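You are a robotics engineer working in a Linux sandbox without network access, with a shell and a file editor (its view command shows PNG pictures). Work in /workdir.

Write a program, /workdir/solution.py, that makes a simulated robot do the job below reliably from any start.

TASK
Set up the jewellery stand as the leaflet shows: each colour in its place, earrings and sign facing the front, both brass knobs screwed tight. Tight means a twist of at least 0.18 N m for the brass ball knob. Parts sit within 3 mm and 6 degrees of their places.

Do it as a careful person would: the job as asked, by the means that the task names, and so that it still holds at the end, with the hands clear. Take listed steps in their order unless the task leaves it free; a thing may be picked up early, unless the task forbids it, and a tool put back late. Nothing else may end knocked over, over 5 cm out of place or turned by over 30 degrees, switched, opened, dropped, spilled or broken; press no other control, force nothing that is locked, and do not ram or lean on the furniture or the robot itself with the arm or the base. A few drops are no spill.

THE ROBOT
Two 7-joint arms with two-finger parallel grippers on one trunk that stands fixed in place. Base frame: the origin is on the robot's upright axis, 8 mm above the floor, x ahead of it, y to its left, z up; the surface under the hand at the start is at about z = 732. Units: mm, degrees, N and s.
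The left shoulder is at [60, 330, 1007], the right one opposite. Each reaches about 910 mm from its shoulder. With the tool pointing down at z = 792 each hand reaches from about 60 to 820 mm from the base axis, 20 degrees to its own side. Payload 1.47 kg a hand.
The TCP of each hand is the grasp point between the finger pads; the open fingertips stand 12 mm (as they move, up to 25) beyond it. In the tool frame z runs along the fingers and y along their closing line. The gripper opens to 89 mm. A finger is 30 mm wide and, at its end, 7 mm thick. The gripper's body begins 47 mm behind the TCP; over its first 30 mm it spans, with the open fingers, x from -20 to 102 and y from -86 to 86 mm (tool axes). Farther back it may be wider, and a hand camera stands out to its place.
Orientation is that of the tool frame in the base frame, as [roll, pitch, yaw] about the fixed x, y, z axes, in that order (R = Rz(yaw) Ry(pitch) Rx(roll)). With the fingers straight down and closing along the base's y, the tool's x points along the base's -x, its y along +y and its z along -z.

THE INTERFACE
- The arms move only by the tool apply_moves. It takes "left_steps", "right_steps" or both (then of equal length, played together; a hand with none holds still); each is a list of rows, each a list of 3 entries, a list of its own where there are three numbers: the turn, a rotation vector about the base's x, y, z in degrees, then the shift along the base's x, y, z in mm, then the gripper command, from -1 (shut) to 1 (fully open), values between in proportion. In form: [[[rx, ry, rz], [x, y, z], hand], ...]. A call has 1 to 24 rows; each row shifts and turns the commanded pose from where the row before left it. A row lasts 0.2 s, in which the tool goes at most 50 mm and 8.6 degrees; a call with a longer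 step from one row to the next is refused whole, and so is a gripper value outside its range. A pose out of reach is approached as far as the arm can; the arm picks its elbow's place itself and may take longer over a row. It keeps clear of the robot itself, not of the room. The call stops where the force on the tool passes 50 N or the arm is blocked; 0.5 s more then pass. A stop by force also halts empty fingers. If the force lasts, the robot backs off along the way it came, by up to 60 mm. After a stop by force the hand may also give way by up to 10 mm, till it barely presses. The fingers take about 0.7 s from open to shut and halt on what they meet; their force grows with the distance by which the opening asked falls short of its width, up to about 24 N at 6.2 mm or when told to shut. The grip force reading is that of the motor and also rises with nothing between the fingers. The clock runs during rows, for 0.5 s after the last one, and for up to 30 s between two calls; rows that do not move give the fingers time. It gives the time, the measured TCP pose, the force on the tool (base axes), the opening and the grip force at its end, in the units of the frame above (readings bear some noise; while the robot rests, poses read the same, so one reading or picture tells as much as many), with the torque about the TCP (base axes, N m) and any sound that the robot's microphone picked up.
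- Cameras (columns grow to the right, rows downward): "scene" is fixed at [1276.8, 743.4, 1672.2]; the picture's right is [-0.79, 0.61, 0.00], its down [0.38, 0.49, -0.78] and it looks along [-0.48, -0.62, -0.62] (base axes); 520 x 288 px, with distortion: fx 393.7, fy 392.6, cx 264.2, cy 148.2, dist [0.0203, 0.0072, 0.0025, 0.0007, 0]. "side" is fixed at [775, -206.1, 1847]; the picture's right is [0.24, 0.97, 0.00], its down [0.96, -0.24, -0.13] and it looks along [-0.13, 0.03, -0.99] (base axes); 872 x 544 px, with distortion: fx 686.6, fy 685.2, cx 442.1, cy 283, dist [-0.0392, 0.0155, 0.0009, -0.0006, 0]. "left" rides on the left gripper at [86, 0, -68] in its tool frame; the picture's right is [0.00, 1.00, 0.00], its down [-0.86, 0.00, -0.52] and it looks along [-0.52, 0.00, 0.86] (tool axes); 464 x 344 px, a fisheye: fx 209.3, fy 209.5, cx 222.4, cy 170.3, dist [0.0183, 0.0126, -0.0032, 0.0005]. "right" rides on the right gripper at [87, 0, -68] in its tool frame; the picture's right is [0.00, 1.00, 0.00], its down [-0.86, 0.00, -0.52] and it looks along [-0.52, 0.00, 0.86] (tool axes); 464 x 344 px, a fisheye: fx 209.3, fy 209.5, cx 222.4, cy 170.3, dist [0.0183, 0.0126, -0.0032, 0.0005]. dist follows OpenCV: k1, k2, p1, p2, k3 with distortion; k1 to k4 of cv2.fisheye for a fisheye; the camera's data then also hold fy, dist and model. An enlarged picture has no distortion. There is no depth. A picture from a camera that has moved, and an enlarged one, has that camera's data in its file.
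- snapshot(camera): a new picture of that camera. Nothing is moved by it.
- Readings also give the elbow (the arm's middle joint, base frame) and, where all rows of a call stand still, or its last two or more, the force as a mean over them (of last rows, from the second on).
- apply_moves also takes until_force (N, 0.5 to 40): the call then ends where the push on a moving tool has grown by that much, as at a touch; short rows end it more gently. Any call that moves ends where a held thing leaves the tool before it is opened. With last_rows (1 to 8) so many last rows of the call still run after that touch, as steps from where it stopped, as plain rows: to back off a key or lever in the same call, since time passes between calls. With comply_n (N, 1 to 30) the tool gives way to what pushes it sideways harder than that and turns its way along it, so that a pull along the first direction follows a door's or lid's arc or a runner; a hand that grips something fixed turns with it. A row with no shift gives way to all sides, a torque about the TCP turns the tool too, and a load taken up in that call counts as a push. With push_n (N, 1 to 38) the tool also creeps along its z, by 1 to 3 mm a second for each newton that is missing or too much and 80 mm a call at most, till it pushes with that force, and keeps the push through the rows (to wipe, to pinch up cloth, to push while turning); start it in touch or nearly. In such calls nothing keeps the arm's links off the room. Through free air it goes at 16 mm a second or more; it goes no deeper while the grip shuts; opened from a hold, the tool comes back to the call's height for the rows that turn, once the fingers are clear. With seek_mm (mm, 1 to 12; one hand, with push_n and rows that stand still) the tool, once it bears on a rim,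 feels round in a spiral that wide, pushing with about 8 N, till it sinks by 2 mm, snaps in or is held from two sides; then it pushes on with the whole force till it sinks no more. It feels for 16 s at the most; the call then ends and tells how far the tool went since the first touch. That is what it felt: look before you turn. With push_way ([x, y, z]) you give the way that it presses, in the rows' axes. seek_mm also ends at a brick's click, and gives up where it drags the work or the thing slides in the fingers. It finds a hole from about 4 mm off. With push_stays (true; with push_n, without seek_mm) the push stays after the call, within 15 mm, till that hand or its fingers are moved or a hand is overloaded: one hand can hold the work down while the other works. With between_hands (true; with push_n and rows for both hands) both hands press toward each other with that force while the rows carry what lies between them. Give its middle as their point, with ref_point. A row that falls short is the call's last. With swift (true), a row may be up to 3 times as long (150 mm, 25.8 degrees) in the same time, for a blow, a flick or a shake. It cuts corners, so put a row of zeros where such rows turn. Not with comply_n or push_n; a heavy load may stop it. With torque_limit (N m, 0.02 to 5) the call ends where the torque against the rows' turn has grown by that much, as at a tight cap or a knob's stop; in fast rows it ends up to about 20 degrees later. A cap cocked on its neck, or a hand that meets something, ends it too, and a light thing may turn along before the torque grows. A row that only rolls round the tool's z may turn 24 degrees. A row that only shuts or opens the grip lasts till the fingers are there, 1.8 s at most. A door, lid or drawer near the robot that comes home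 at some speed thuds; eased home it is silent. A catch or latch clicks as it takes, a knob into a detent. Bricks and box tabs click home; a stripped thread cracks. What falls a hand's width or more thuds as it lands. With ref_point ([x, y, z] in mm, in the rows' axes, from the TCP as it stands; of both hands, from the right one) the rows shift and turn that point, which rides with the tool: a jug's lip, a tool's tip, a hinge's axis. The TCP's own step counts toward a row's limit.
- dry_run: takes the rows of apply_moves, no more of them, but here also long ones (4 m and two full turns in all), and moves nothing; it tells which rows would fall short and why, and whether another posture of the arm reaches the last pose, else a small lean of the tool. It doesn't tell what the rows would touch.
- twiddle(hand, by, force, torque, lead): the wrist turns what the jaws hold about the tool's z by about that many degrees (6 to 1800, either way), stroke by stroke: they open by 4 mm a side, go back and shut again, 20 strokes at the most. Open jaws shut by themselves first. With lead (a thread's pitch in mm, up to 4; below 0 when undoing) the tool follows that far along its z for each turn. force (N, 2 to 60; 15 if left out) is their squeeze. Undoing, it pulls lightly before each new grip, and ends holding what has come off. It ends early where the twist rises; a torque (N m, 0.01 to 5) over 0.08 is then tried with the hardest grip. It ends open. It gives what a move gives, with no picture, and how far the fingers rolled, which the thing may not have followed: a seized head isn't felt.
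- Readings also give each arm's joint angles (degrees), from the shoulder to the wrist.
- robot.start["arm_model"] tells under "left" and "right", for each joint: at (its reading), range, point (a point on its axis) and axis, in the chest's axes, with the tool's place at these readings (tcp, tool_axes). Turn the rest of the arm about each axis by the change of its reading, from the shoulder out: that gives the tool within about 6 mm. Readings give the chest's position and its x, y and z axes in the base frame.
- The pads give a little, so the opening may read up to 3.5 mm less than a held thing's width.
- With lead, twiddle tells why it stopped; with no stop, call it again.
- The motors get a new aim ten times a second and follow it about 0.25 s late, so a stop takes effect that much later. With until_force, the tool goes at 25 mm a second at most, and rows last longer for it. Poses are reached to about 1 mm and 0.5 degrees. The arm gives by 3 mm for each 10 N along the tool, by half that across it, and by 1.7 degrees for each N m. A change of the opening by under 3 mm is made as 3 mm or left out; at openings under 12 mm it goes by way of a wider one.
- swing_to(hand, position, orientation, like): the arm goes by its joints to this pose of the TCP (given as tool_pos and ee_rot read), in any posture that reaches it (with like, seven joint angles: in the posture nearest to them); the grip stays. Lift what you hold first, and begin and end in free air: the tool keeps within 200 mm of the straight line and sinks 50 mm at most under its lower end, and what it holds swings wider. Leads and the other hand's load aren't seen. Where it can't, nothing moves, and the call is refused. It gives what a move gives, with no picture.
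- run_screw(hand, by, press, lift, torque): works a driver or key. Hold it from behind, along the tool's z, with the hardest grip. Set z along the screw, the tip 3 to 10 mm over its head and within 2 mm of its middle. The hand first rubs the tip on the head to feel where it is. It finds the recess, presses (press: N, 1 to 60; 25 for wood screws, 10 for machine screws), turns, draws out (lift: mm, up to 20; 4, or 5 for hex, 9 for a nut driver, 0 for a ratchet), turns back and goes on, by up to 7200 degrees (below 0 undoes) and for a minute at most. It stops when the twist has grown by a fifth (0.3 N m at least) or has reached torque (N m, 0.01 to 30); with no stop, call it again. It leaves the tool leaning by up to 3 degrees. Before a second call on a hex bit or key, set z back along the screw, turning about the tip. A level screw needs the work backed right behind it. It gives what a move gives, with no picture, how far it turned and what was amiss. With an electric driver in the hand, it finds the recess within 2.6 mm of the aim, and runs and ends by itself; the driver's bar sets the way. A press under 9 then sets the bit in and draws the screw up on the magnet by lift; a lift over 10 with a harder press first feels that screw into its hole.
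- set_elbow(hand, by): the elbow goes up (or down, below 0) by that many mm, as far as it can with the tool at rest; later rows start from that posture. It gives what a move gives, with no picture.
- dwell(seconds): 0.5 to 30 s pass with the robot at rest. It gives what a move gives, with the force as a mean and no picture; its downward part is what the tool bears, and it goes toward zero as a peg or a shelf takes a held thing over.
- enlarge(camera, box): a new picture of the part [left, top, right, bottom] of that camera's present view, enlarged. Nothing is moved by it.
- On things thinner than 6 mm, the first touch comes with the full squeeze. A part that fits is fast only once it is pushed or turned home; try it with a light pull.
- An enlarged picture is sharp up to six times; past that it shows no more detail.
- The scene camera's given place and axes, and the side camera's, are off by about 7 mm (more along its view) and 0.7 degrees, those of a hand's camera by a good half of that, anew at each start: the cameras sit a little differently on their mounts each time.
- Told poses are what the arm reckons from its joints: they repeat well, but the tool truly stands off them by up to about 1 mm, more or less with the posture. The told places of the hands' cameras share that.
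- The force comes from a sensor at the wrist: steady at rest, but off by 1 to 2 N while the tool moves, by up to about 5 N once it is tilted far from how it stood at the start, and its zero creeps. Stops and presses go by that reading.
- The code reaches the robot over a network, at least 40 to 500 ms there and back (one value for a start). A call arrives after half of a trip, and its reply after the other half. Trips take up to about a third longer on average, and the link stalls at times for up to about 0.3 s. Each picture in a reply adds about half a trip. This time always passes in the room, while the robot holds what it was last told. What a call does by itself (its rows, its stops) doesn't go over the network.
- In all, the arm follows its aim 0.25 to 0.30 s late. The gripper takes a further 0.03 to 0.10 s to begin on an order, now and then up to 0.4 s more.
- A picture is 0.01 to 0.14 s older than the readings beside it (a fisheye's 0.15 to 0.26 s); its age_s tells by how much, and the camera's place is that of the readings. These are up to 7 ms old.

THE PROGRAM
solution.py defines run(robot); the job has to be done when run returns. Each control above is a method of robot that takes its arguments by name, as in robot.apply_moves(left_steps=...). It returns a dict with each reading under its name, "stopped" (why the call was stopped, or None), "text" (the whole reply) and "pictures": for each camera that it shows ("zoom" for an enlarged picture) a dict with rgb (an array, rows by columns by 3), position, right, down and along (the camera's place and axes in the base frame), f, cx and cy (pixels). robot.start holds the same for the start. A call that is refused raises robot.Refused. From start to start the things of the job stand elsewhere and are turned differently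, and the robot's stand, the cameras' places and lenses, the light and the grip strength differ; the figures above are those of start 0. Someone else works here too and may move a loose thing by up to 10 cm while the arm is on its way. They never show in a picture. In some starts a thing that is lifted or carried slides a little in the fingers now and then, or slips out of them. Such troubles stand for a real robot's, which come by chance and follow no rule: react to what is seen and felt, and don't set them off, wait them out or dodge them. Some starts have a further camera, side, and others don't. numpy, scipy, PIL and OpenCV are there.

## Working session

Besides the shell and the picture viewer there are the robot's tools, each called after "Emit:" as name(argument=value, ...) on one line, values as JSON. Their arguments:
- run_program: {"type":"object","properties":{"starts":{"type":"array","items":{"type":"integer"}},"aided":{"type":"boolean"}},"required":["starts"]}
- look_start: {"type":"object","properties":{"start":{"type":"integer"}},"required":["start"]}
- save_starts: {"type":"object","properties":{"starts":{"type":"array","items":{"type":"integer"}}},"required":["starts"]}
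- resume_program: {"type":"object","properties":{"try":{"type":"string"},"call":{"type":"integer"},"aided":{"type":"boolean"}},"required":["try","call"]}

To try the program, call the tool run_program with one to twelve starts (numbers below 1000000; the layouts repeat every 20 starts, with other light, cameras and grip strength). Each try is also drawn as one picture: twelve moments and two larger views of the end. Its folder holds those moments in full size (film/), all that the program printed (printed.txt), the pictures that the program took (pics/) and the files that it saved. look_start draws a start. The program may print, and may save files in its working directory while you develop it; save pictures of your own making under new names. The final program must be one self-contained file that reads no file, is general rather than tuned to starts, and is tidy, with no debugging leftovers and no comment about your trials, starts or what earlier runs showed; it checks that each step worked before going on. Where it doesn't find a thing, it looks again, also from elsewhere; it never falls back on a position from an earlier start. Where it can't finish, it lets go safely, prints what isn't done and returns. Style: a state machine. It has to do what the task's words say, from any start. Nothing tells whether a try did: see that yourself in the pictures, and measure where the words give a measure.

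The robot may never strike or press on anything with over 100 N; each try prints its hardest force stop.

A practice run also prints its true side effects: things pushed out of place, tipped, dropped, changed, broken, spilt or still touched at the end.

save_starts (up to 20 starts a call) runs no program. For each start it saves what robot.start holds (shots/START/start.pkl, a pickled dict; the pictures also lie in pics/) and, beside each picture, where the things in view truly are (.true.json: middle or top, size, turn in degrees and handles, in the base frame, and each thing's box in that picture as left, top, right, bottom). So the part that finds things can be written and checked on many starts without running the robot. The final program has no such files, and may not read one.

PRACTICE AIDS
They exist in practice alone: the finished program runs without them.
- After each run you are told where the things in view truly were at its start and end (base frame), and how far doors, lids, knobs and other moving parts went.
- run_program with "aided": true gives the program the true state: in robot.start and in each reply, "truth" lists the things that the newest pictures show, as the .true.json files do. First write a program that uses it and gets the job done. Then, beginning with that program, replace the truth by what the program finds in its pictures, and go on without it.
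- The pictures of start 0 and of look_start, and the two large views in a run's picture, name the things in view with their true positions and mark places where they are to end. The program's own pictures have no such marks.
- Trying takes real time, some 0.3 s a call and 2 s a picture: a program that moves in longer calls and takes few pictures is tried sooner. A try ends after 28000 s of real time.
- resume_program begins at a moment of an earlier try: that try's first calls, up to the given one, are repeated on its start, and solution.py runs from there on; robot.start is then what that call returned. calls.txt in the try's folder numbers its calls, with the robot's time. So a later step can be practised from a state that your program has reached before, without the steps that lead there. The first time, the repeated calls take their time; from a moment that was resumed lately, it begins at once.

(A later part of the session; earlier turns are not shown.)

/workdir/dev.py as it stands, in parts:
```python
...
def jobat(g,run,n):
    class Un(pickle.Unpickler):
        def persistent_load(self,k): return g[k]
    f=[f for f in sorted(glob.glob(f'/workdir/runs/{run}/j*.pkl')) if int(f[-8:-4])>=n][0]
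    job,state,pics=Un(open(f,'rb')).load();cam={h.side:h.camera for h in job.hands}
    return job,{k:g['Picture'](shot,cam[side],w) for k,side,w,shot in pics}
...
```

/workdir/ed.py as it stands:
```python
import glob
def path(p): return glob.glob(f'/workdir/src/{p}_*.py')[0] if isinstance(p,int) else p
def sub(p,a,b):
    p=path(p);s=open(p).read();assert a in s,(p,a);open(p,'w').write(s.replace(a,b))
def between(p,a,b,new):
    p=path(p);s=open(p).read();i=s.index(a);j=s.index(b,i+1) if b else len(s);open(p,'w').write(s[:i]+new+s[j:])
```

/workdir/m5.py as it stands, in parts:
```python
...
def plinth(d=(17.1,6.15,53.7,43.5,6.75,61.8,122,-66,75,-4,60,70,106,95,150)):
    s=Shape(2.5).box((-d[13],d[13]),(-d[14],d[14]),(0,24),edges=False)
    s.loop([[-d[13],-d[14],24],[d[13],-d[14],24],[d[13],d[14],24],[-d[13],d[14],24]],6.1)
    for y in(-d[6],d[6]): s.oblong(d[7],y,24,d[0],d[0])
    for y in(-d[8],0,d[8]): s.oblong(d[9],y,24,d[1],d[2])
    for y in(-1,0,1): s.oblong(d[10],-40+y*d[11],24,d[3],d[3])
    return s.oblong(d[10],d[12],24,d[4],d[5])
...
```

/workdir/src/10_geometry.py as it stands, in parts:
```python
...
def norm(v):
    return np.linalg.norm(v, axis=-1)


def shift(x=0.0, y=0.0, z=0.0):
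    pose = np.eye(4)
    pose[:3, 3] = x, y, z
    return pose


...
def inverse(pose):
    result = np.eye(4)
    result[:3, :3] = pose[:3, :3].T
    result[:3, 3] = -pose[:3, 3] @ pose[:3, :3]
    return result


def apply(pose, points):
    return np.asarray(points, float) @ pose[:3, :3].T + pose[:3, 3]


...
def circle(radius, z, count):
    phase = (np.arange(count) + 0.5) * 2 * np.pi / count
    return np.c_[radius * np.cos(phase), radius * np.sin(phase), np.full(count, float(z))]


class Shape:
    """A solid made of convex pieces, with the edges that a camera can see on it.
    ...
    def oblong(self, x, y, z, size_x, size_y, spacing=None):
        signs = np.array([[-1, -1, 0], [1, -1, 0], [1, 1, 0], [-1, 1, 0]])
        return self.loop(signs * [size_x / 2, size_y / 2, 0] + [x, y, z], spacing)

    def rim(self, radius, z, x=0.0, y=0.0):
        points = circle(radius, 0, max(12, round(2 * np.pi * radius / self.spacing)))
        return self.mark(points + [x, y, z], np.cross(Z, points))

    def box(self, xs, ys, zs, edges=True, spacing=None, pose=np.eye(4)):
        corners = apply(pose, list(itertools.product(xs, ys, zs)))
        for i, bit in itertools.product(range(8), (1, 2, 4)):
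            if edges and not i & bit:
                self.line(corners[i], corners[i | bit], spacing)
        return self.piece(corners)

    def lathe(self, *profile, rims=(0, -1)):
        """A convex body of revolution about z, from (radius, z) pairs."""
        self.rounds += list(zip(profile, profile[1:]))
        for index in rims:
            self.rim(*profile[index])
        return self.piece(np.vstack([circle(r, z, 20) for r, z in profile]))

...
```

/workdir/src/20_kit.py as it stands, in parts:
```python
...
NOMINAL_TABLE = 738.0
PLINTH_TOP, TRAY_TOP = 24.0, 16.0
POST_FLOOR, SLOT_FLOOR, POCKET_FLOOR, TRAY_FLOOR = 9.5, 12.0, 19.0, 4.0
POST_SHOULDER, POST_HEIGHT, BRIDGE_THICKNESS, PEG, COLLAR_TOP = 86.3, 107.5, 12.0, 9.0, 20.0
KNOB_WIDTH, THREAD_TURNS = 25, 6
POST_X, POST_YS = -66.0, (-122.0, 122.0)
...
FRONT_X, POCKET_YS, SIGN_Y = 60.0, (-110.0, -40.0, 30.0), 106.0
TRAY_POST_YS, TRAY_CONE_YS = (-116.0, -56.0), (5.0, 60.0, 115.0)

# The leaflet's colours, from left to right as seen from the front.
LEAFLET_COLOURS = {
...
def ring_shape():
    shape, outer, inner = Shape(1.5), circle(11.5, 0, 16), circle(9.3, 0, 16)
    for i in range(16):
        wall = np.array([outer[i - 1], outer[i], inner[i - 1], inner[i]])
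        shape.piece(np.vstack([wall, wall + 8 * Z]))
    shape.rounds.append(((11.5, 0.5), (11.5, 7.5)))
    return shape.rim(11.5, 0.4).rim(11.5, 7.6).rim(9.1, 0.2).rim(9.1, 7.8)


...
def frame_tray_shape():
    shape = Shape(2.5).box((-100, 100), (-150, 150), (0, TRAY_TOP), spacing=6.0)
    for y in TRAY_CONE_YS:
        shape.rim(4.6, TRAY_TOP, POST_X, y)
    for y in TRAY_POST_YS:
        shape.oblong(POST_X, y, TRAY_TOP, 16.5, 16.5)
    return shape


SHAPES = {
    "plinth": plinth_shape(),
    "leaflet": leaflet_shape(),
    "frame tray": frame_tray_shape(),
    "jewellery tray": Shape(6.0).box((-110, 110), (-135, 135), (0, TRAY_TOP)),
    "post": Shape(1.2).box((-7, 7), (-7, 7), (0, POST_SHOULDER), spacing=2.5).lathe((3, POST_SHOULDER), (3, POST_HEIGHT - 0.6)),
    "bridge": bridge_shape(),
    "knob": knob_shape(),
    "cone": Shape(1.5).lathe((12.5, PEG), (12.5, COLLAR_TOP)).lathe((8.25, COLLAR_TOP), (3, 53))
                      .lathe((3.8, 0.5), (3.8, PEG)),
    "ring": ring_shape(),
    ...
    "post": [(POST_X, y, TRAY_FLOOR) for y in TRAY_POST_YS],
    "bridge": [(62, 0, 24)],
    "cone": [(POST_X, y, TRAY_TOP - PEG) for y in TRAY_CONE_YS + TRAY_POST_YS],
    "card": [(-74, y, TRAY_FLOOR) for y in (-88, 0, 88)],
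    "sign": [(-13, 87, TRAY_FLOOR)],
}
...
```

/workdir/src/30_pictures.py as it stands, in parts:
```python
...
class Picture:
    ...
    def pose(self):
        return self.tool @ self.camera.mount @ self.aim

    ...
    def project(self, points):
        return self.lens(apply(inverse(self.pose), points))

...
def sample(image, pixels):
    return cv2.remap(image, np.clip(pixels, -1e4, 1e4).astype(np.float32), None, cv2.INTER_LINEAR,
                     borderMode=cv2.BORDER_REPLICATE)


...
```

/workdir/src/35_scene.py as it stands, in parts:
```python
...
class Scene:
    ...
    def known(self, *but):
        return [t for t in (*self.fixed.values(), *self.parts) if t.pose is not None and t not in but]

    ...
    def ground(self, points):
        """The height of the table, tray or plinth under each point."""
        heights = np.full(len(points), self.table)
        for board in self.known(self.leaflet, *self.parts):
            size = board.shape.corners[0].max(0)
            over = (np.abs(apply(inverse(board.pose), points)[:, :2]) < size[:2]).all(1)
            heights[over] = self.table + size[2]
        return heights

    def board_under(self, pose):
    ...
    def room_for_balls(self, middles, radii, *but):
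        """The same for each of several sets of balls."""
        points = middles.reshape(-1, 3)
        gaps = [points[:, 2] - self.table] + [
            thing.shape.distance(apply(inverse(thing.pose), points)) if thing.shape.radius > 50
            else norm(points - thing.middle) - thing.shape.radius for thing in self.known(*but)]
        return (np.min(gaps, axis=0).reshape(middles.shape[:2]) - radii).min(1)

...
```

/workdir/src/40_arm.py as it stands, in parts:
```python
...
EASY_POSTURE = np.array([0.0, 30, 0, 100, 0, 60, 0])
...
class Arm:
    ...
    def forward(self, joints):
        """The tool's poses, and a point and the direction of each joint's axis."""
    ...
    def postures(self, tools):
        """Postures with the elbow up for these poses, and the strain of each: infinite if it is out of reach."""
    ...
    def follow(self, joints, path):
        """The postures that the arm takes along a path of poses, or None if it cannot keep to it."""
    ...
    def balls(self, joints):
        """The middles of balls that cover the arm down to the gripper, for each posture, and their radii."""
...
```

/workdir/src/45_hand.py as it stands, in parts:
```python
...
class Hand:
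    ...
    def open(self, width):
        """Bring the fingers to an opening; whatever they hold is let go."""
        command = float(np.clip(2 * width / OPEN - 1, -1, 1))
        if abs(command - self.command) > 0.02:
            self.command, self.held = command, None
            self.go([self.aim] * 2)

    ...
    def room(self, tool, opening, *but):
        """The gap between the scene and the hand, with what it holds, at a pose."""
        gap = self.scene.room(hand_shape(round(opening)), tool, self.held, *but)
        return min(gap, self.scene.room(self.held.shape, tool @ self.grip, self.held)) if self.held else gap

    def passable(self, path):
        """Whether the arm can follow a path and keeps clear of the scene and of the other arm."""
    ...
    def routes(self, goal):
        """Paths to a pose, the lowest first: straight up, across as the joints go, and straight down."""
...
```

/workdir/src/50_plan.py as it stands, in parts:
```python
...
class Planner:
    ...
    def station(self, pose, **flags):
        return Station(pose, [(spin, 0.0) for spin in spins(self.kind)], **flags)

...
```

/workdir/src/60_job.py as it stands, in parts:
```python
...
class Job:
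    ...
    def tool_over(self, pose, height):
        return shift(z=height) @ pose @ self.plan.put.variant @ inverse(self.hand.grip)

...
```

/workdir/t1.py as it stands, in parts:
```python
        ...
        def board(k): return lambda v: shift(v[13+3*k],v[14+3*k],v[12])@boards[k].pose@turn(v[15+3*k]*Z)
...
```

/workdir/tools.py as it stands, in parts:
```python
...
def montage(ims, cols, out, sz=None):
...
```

View /workdir/v/a.png

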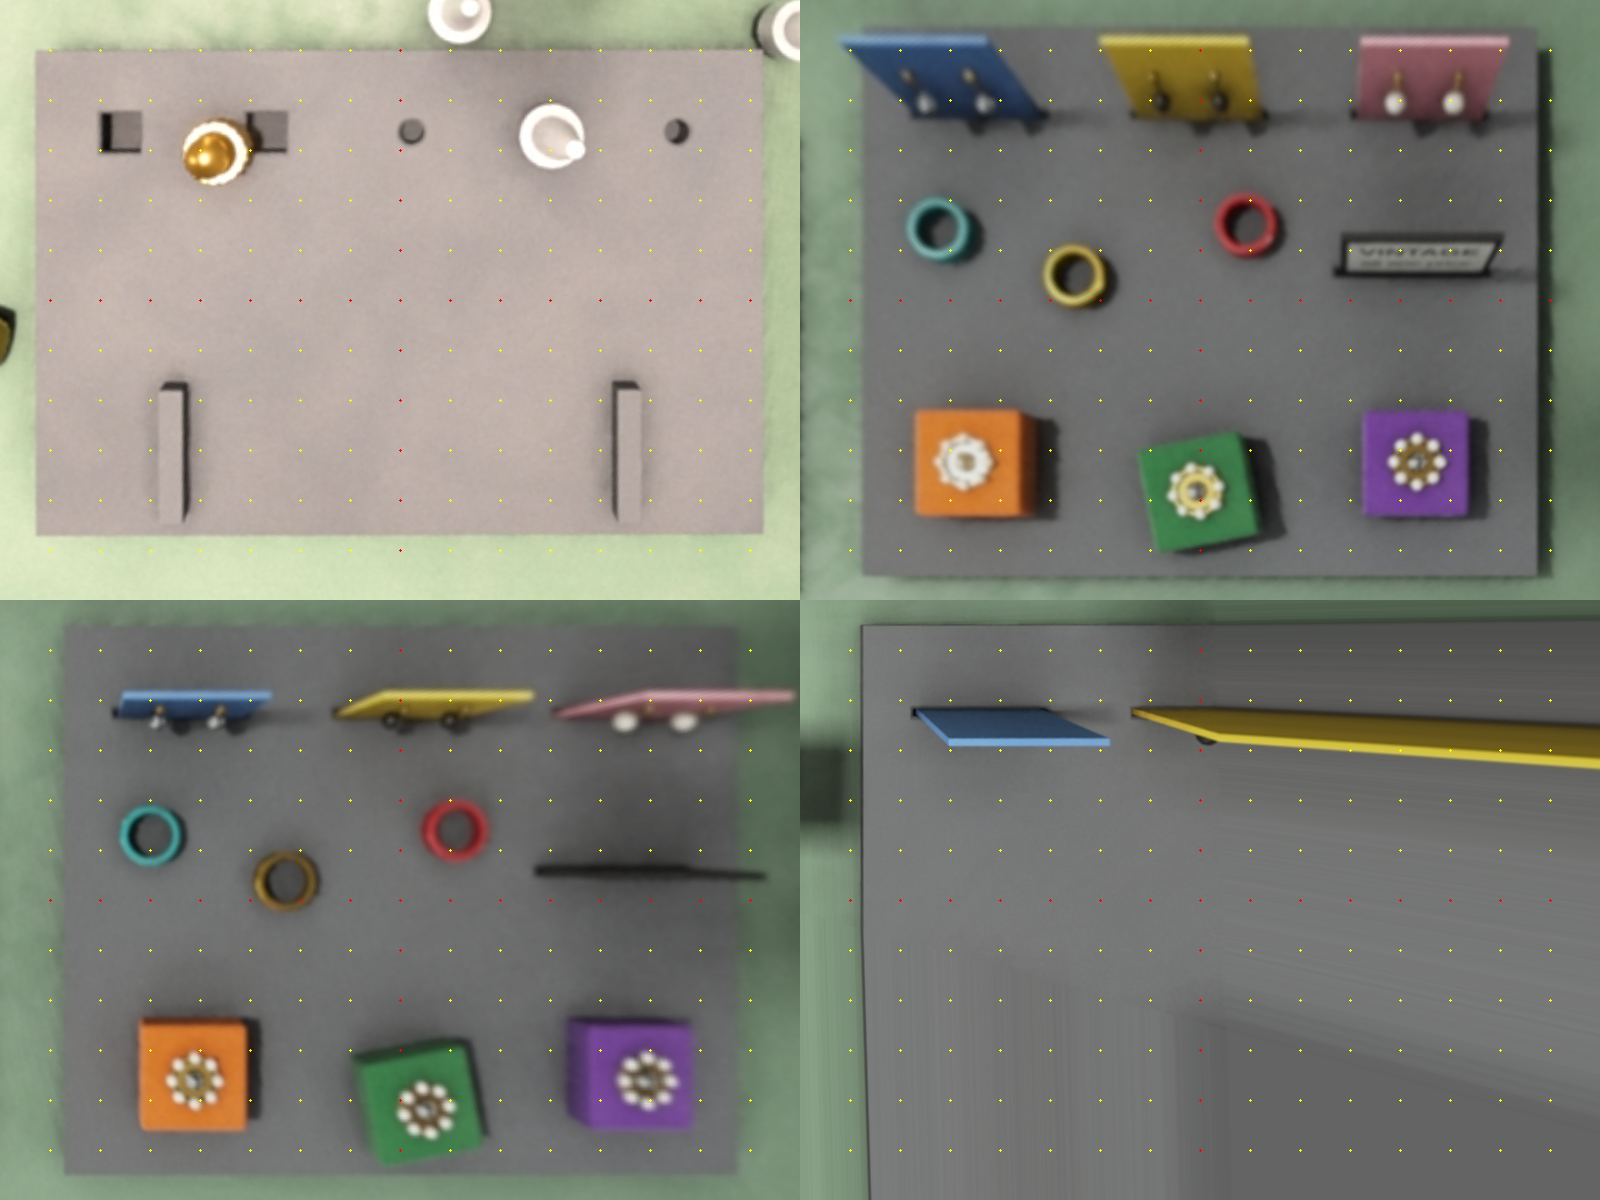

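```bash
cd /workdir && cat > m3.py <<'E'
from dims import *
job,P=jobat(globals(),'024_start56',70);sc=job.scene;h=job.hand
T=h.aim;q=h.arm.postures(T)[0][0]
h.link.readings={'right_tool_pos':T[:3,3],'right_ee_rot':Rotation.from_matrix(T[:3,:3]).as_euler('xyz',degrees=True),'right_grip_width':14,'right_joint angles':q}
goal=job.tool_over(job.plan.station.pose,39);print(q,h.arm.postures(goal),h.room(T,14),h.room(goal,14))
for path in h.routes(goal):
    po=h.arm.follow(q,path)
    print(len(path),po is not None,h.passable(path),'' if po is None else (sc.room_for_balls(*h.arm.balls(po),h.held).min(),np.array([h.room(p,14) for p in path]).round()))
print(h.arm.range.T, norm(np.diff(h.arm.points,axis=0)))
qs=np.tile(EASY_POSTURE,(60,1));qs[:,3]=np.arange(60);print(norm(h.arm.forward(qs)[1][:,4]-h.arm.shoulder)[::4])
E
python3 m3.py
```

```text
[ -1.82  21.9    0.   109.91  -0.35  47.9   -3.65] (array([[25.67, 31.55,  0.  , 90.5 , -0.14, 57.92, 28.05]]), array([0.05])) 10.627336162469156 5.477827883039417
11 True False (np.float64(84.54629939779579), array([11., 12., 12., 12., 12., 12., 12.,  3., -1.,  5.,  5.]))
11 True False (np.float64(85.04882563042474), array([12., 12., 12., 12., 12., 12., 12.,  6., -1.,  5.,  5.]))
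12 True False (np.float64(85.90342644299744), array([12., 12., 12., 12., 12., 12., 12., 12., 12., 10., 10.,  5.]))
14 True False (np.float64(86.81009603886832), array([12., 12., 12., 12., 12., 12., 12., 12., 12., 12., 12., 12., 12.,  5.]))
16 True False (np.float64(87.59214599217097), array([12., 12., 12., 12., 12., 12., 12., 12., 12., 12., 12., 12., 12., 12., 12.,  5.]))
20 True False (np.float64(88.11034411511986), array([12., 12., 12., 12., 12., 12., 12., 12., 12., 12., 12., 12., 12., 12., 12., 12., 12., 12., 12.,  5.]))
22 True False (np.float64(88.12759369871048), array([12., 12., 12., 12., 12., 12., 12., 12., 12., 12., 12., 12., 12., 12., 12., 12., 12., 12., 12., 12., 12.,  5.]))
26 True False (np.float64(86.8293547423051), array([12., 12., 12., 12., 12., 12., 12., 12., 12., 12., 12., 12., 12., 12., 12., 12., 12., 12., 12., 12., 12., 12., 12., 12., 12.,  5.]))
32 True False (np.float64(85.52702060662239), array([12., 12., 12., 12., 12., 12., 12., 12., 12., 12., 12., 12., 12., 12., 12., 12., 12., 12., 12., 12., 12., 12., 12., 12., 12., 12., 12., 12., 12., 12., 12.,  5.]))
[[-175. -116. -175.   -3. -175.  -95. -175.]
 [ 175.  118.  175.  181.  175.  178.  175.]] [  0.   293.01  52.5  351.18   0.   123.22]
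[636.03 640.12 643.42 645.95 647.7  648.66 648.84 648.24 646.85 644.67 641.72 637.99 633.49 628.22 622.2 ]
```

```bash
cd /workdir && cp -r src src_old1 && cat > e4.py <<'E'
from ed import *
sub(20,'''circle(11.5, 0, 16), circle(9.3, 0, 16)''','''circle(11.65, 0, 16), circle(9.35, 0, 16)''')
sub(20,'''wall + 8 * Z]))
    shape.rounds.append(((11.5, 0.5), (11.5, 7.5)))
    return shape.rim(11.5, 0.4).rim(11.5, 7.6).rim(9.1, 0.2).rim(9.1, 7.8)''','''wall + 7.6 * Z]))
    shape.rounds.append(((11.65, 0.5), (11.65, 7.5)))
    return shape.rim(11.65, 0.55).rim(11.65, 7.6).rim(9.15, 0).rim(9.15, 8.45)''')
sub(20,'''    "post": Shape(1.2).box((-7, 7), (-7, 7), (0, POST_SHOULDER), spacing=2.5).lathe((3, POST_SHOULDER), (3, POST_HEIGHT - 0.6)),''',
'''    "post": Shape(1.2).box((-6.9, 6.9), (-6.9, 6.9), (0, POST_SHOULDER), spacing=2.5)
                      .lathe((3, POST_SHOULDER), (3, POST_HEIGHT)),''')
sub(20,'86.3, 107.5,','86.3, 106.6,')
between(20,'''    for y in TRAY_POST_YS:
        shape.oblong''','SHAPES = {','''    for y in TRAY_POST_YS:
        shape.oblong(POST_X, y, TRAY_TOP, 16.5, 16.5)
    for y in (-90, 90):
        shape.box((35, 89), (y - 5, y + 5), (TRAY_TOP, RAIL_TOP), edges=False)
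    return shape


def jewellery_tray_shape():
    shape = Shape(4.0).box((-110, 110), (-135, 135), (0, TRAY_TOP), spacing=6.0)
    for y in TRAY_SLOT_YS:
        shape.oblong(TRAY_SLOT_X, y, TRAY_TOP, 5.5, 55)
    return shape


''')
sub(20,'Shape(6.0).box((-110, 110), (-135, 135), (0, TRAY_TOP)),','jewellery_tray_shape(),')
sub(20,'PLINTH_TOP, TRAY_TOP = 24.0, 16.0','PLINTH_TOP, TRAY_TOP, RAIL_TOP = 24.0, 16.0, 24.0')
sub(20,'''(5.0, 60.0, 115.0)
''','''(5.0, 60.0, 115.0)
TRAY_SLOT_X, TRAY_SLOT_YS = -74.0, (-88.0, 0.0, 88.0)
''')
sub(20,'[(62, 0, 24)]','[(62, 0, RAIL_TOP)]')
sub(20,'[(-74, y, TRAY_FLOOR) for y in (-88, 0, 88)]','[(TRAY_SLOT_X, y, TRAY_FLOOR) for y in TRAY_SLOT_YS]')
sub(20,'(-13, 87, TRAY_FLOOR)','(-12, 86, TRAY_FLOOR)')
between(35,'''        for board in self.known(self.leaflet, *self.parts):
            size''','        return heights','''        for board in self.known(self.leaflet, *self.parts):
            local = apply(inverse(board.pose), points)
            for corners in board.shape.corners:
                over = ((local > corners.min(0)) & (local < corners.max(0)))[:, :2].all(1)
                heights[over] = self.table + corners[:, 2].max()
''')
E
python3 e4.py; cat > m2.py <<'E'
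from dims import *
exec(open('m2b.py').read())
job,P=jobat(globals(),'024_start50',364);sc=job.scene;T=sc.fixed['jewellery tray']
ims=[top(P[364],T.pose@shift(-74,-88),16,30,40,10)]
job,P=jobat(globals(),'024_start50',340);ims+=[top(P[340],T.pose@shift(-74,88),16,30,40,10)]
job,P=jobat(globals(),'024_start50',346);ims+=[top(P[345],job.scene.plinth.pose@shift(-4,0),24,30,40,10)]
job,P=jobat(globals(),'024_start50',355);ims+=[top(P[355],job.scene.plinth.pose@shift(-4,0),24,30,40,10)]
montage(ims,2,'v/a.png')
E
cat > m2b.py <<'E'
def top(p,W,z,hx,hy,s=2.5,g=5):
    u,v=np.meshgrid(np.arange(-hy,hy,1/s),np.arange(-hx,hx,1/s));P=apply(W,np.dstack([v,u,0*u+z]))
    im=np.ascontiguousarray(sample(np.float32(p.shot['rgb']),p.project(P))[:,:,::-1].astype(np.uint8))
    for y in range(-140,141,g):
        for x in range(-100,101,g): cv2.circle(im,(int((y+hy)*s),int((x+hx)*s)),1,(0,255,255) if x and y else (0,0,255),-1)
    return im
E
python3 m2.py
```

```text
(no output)
```

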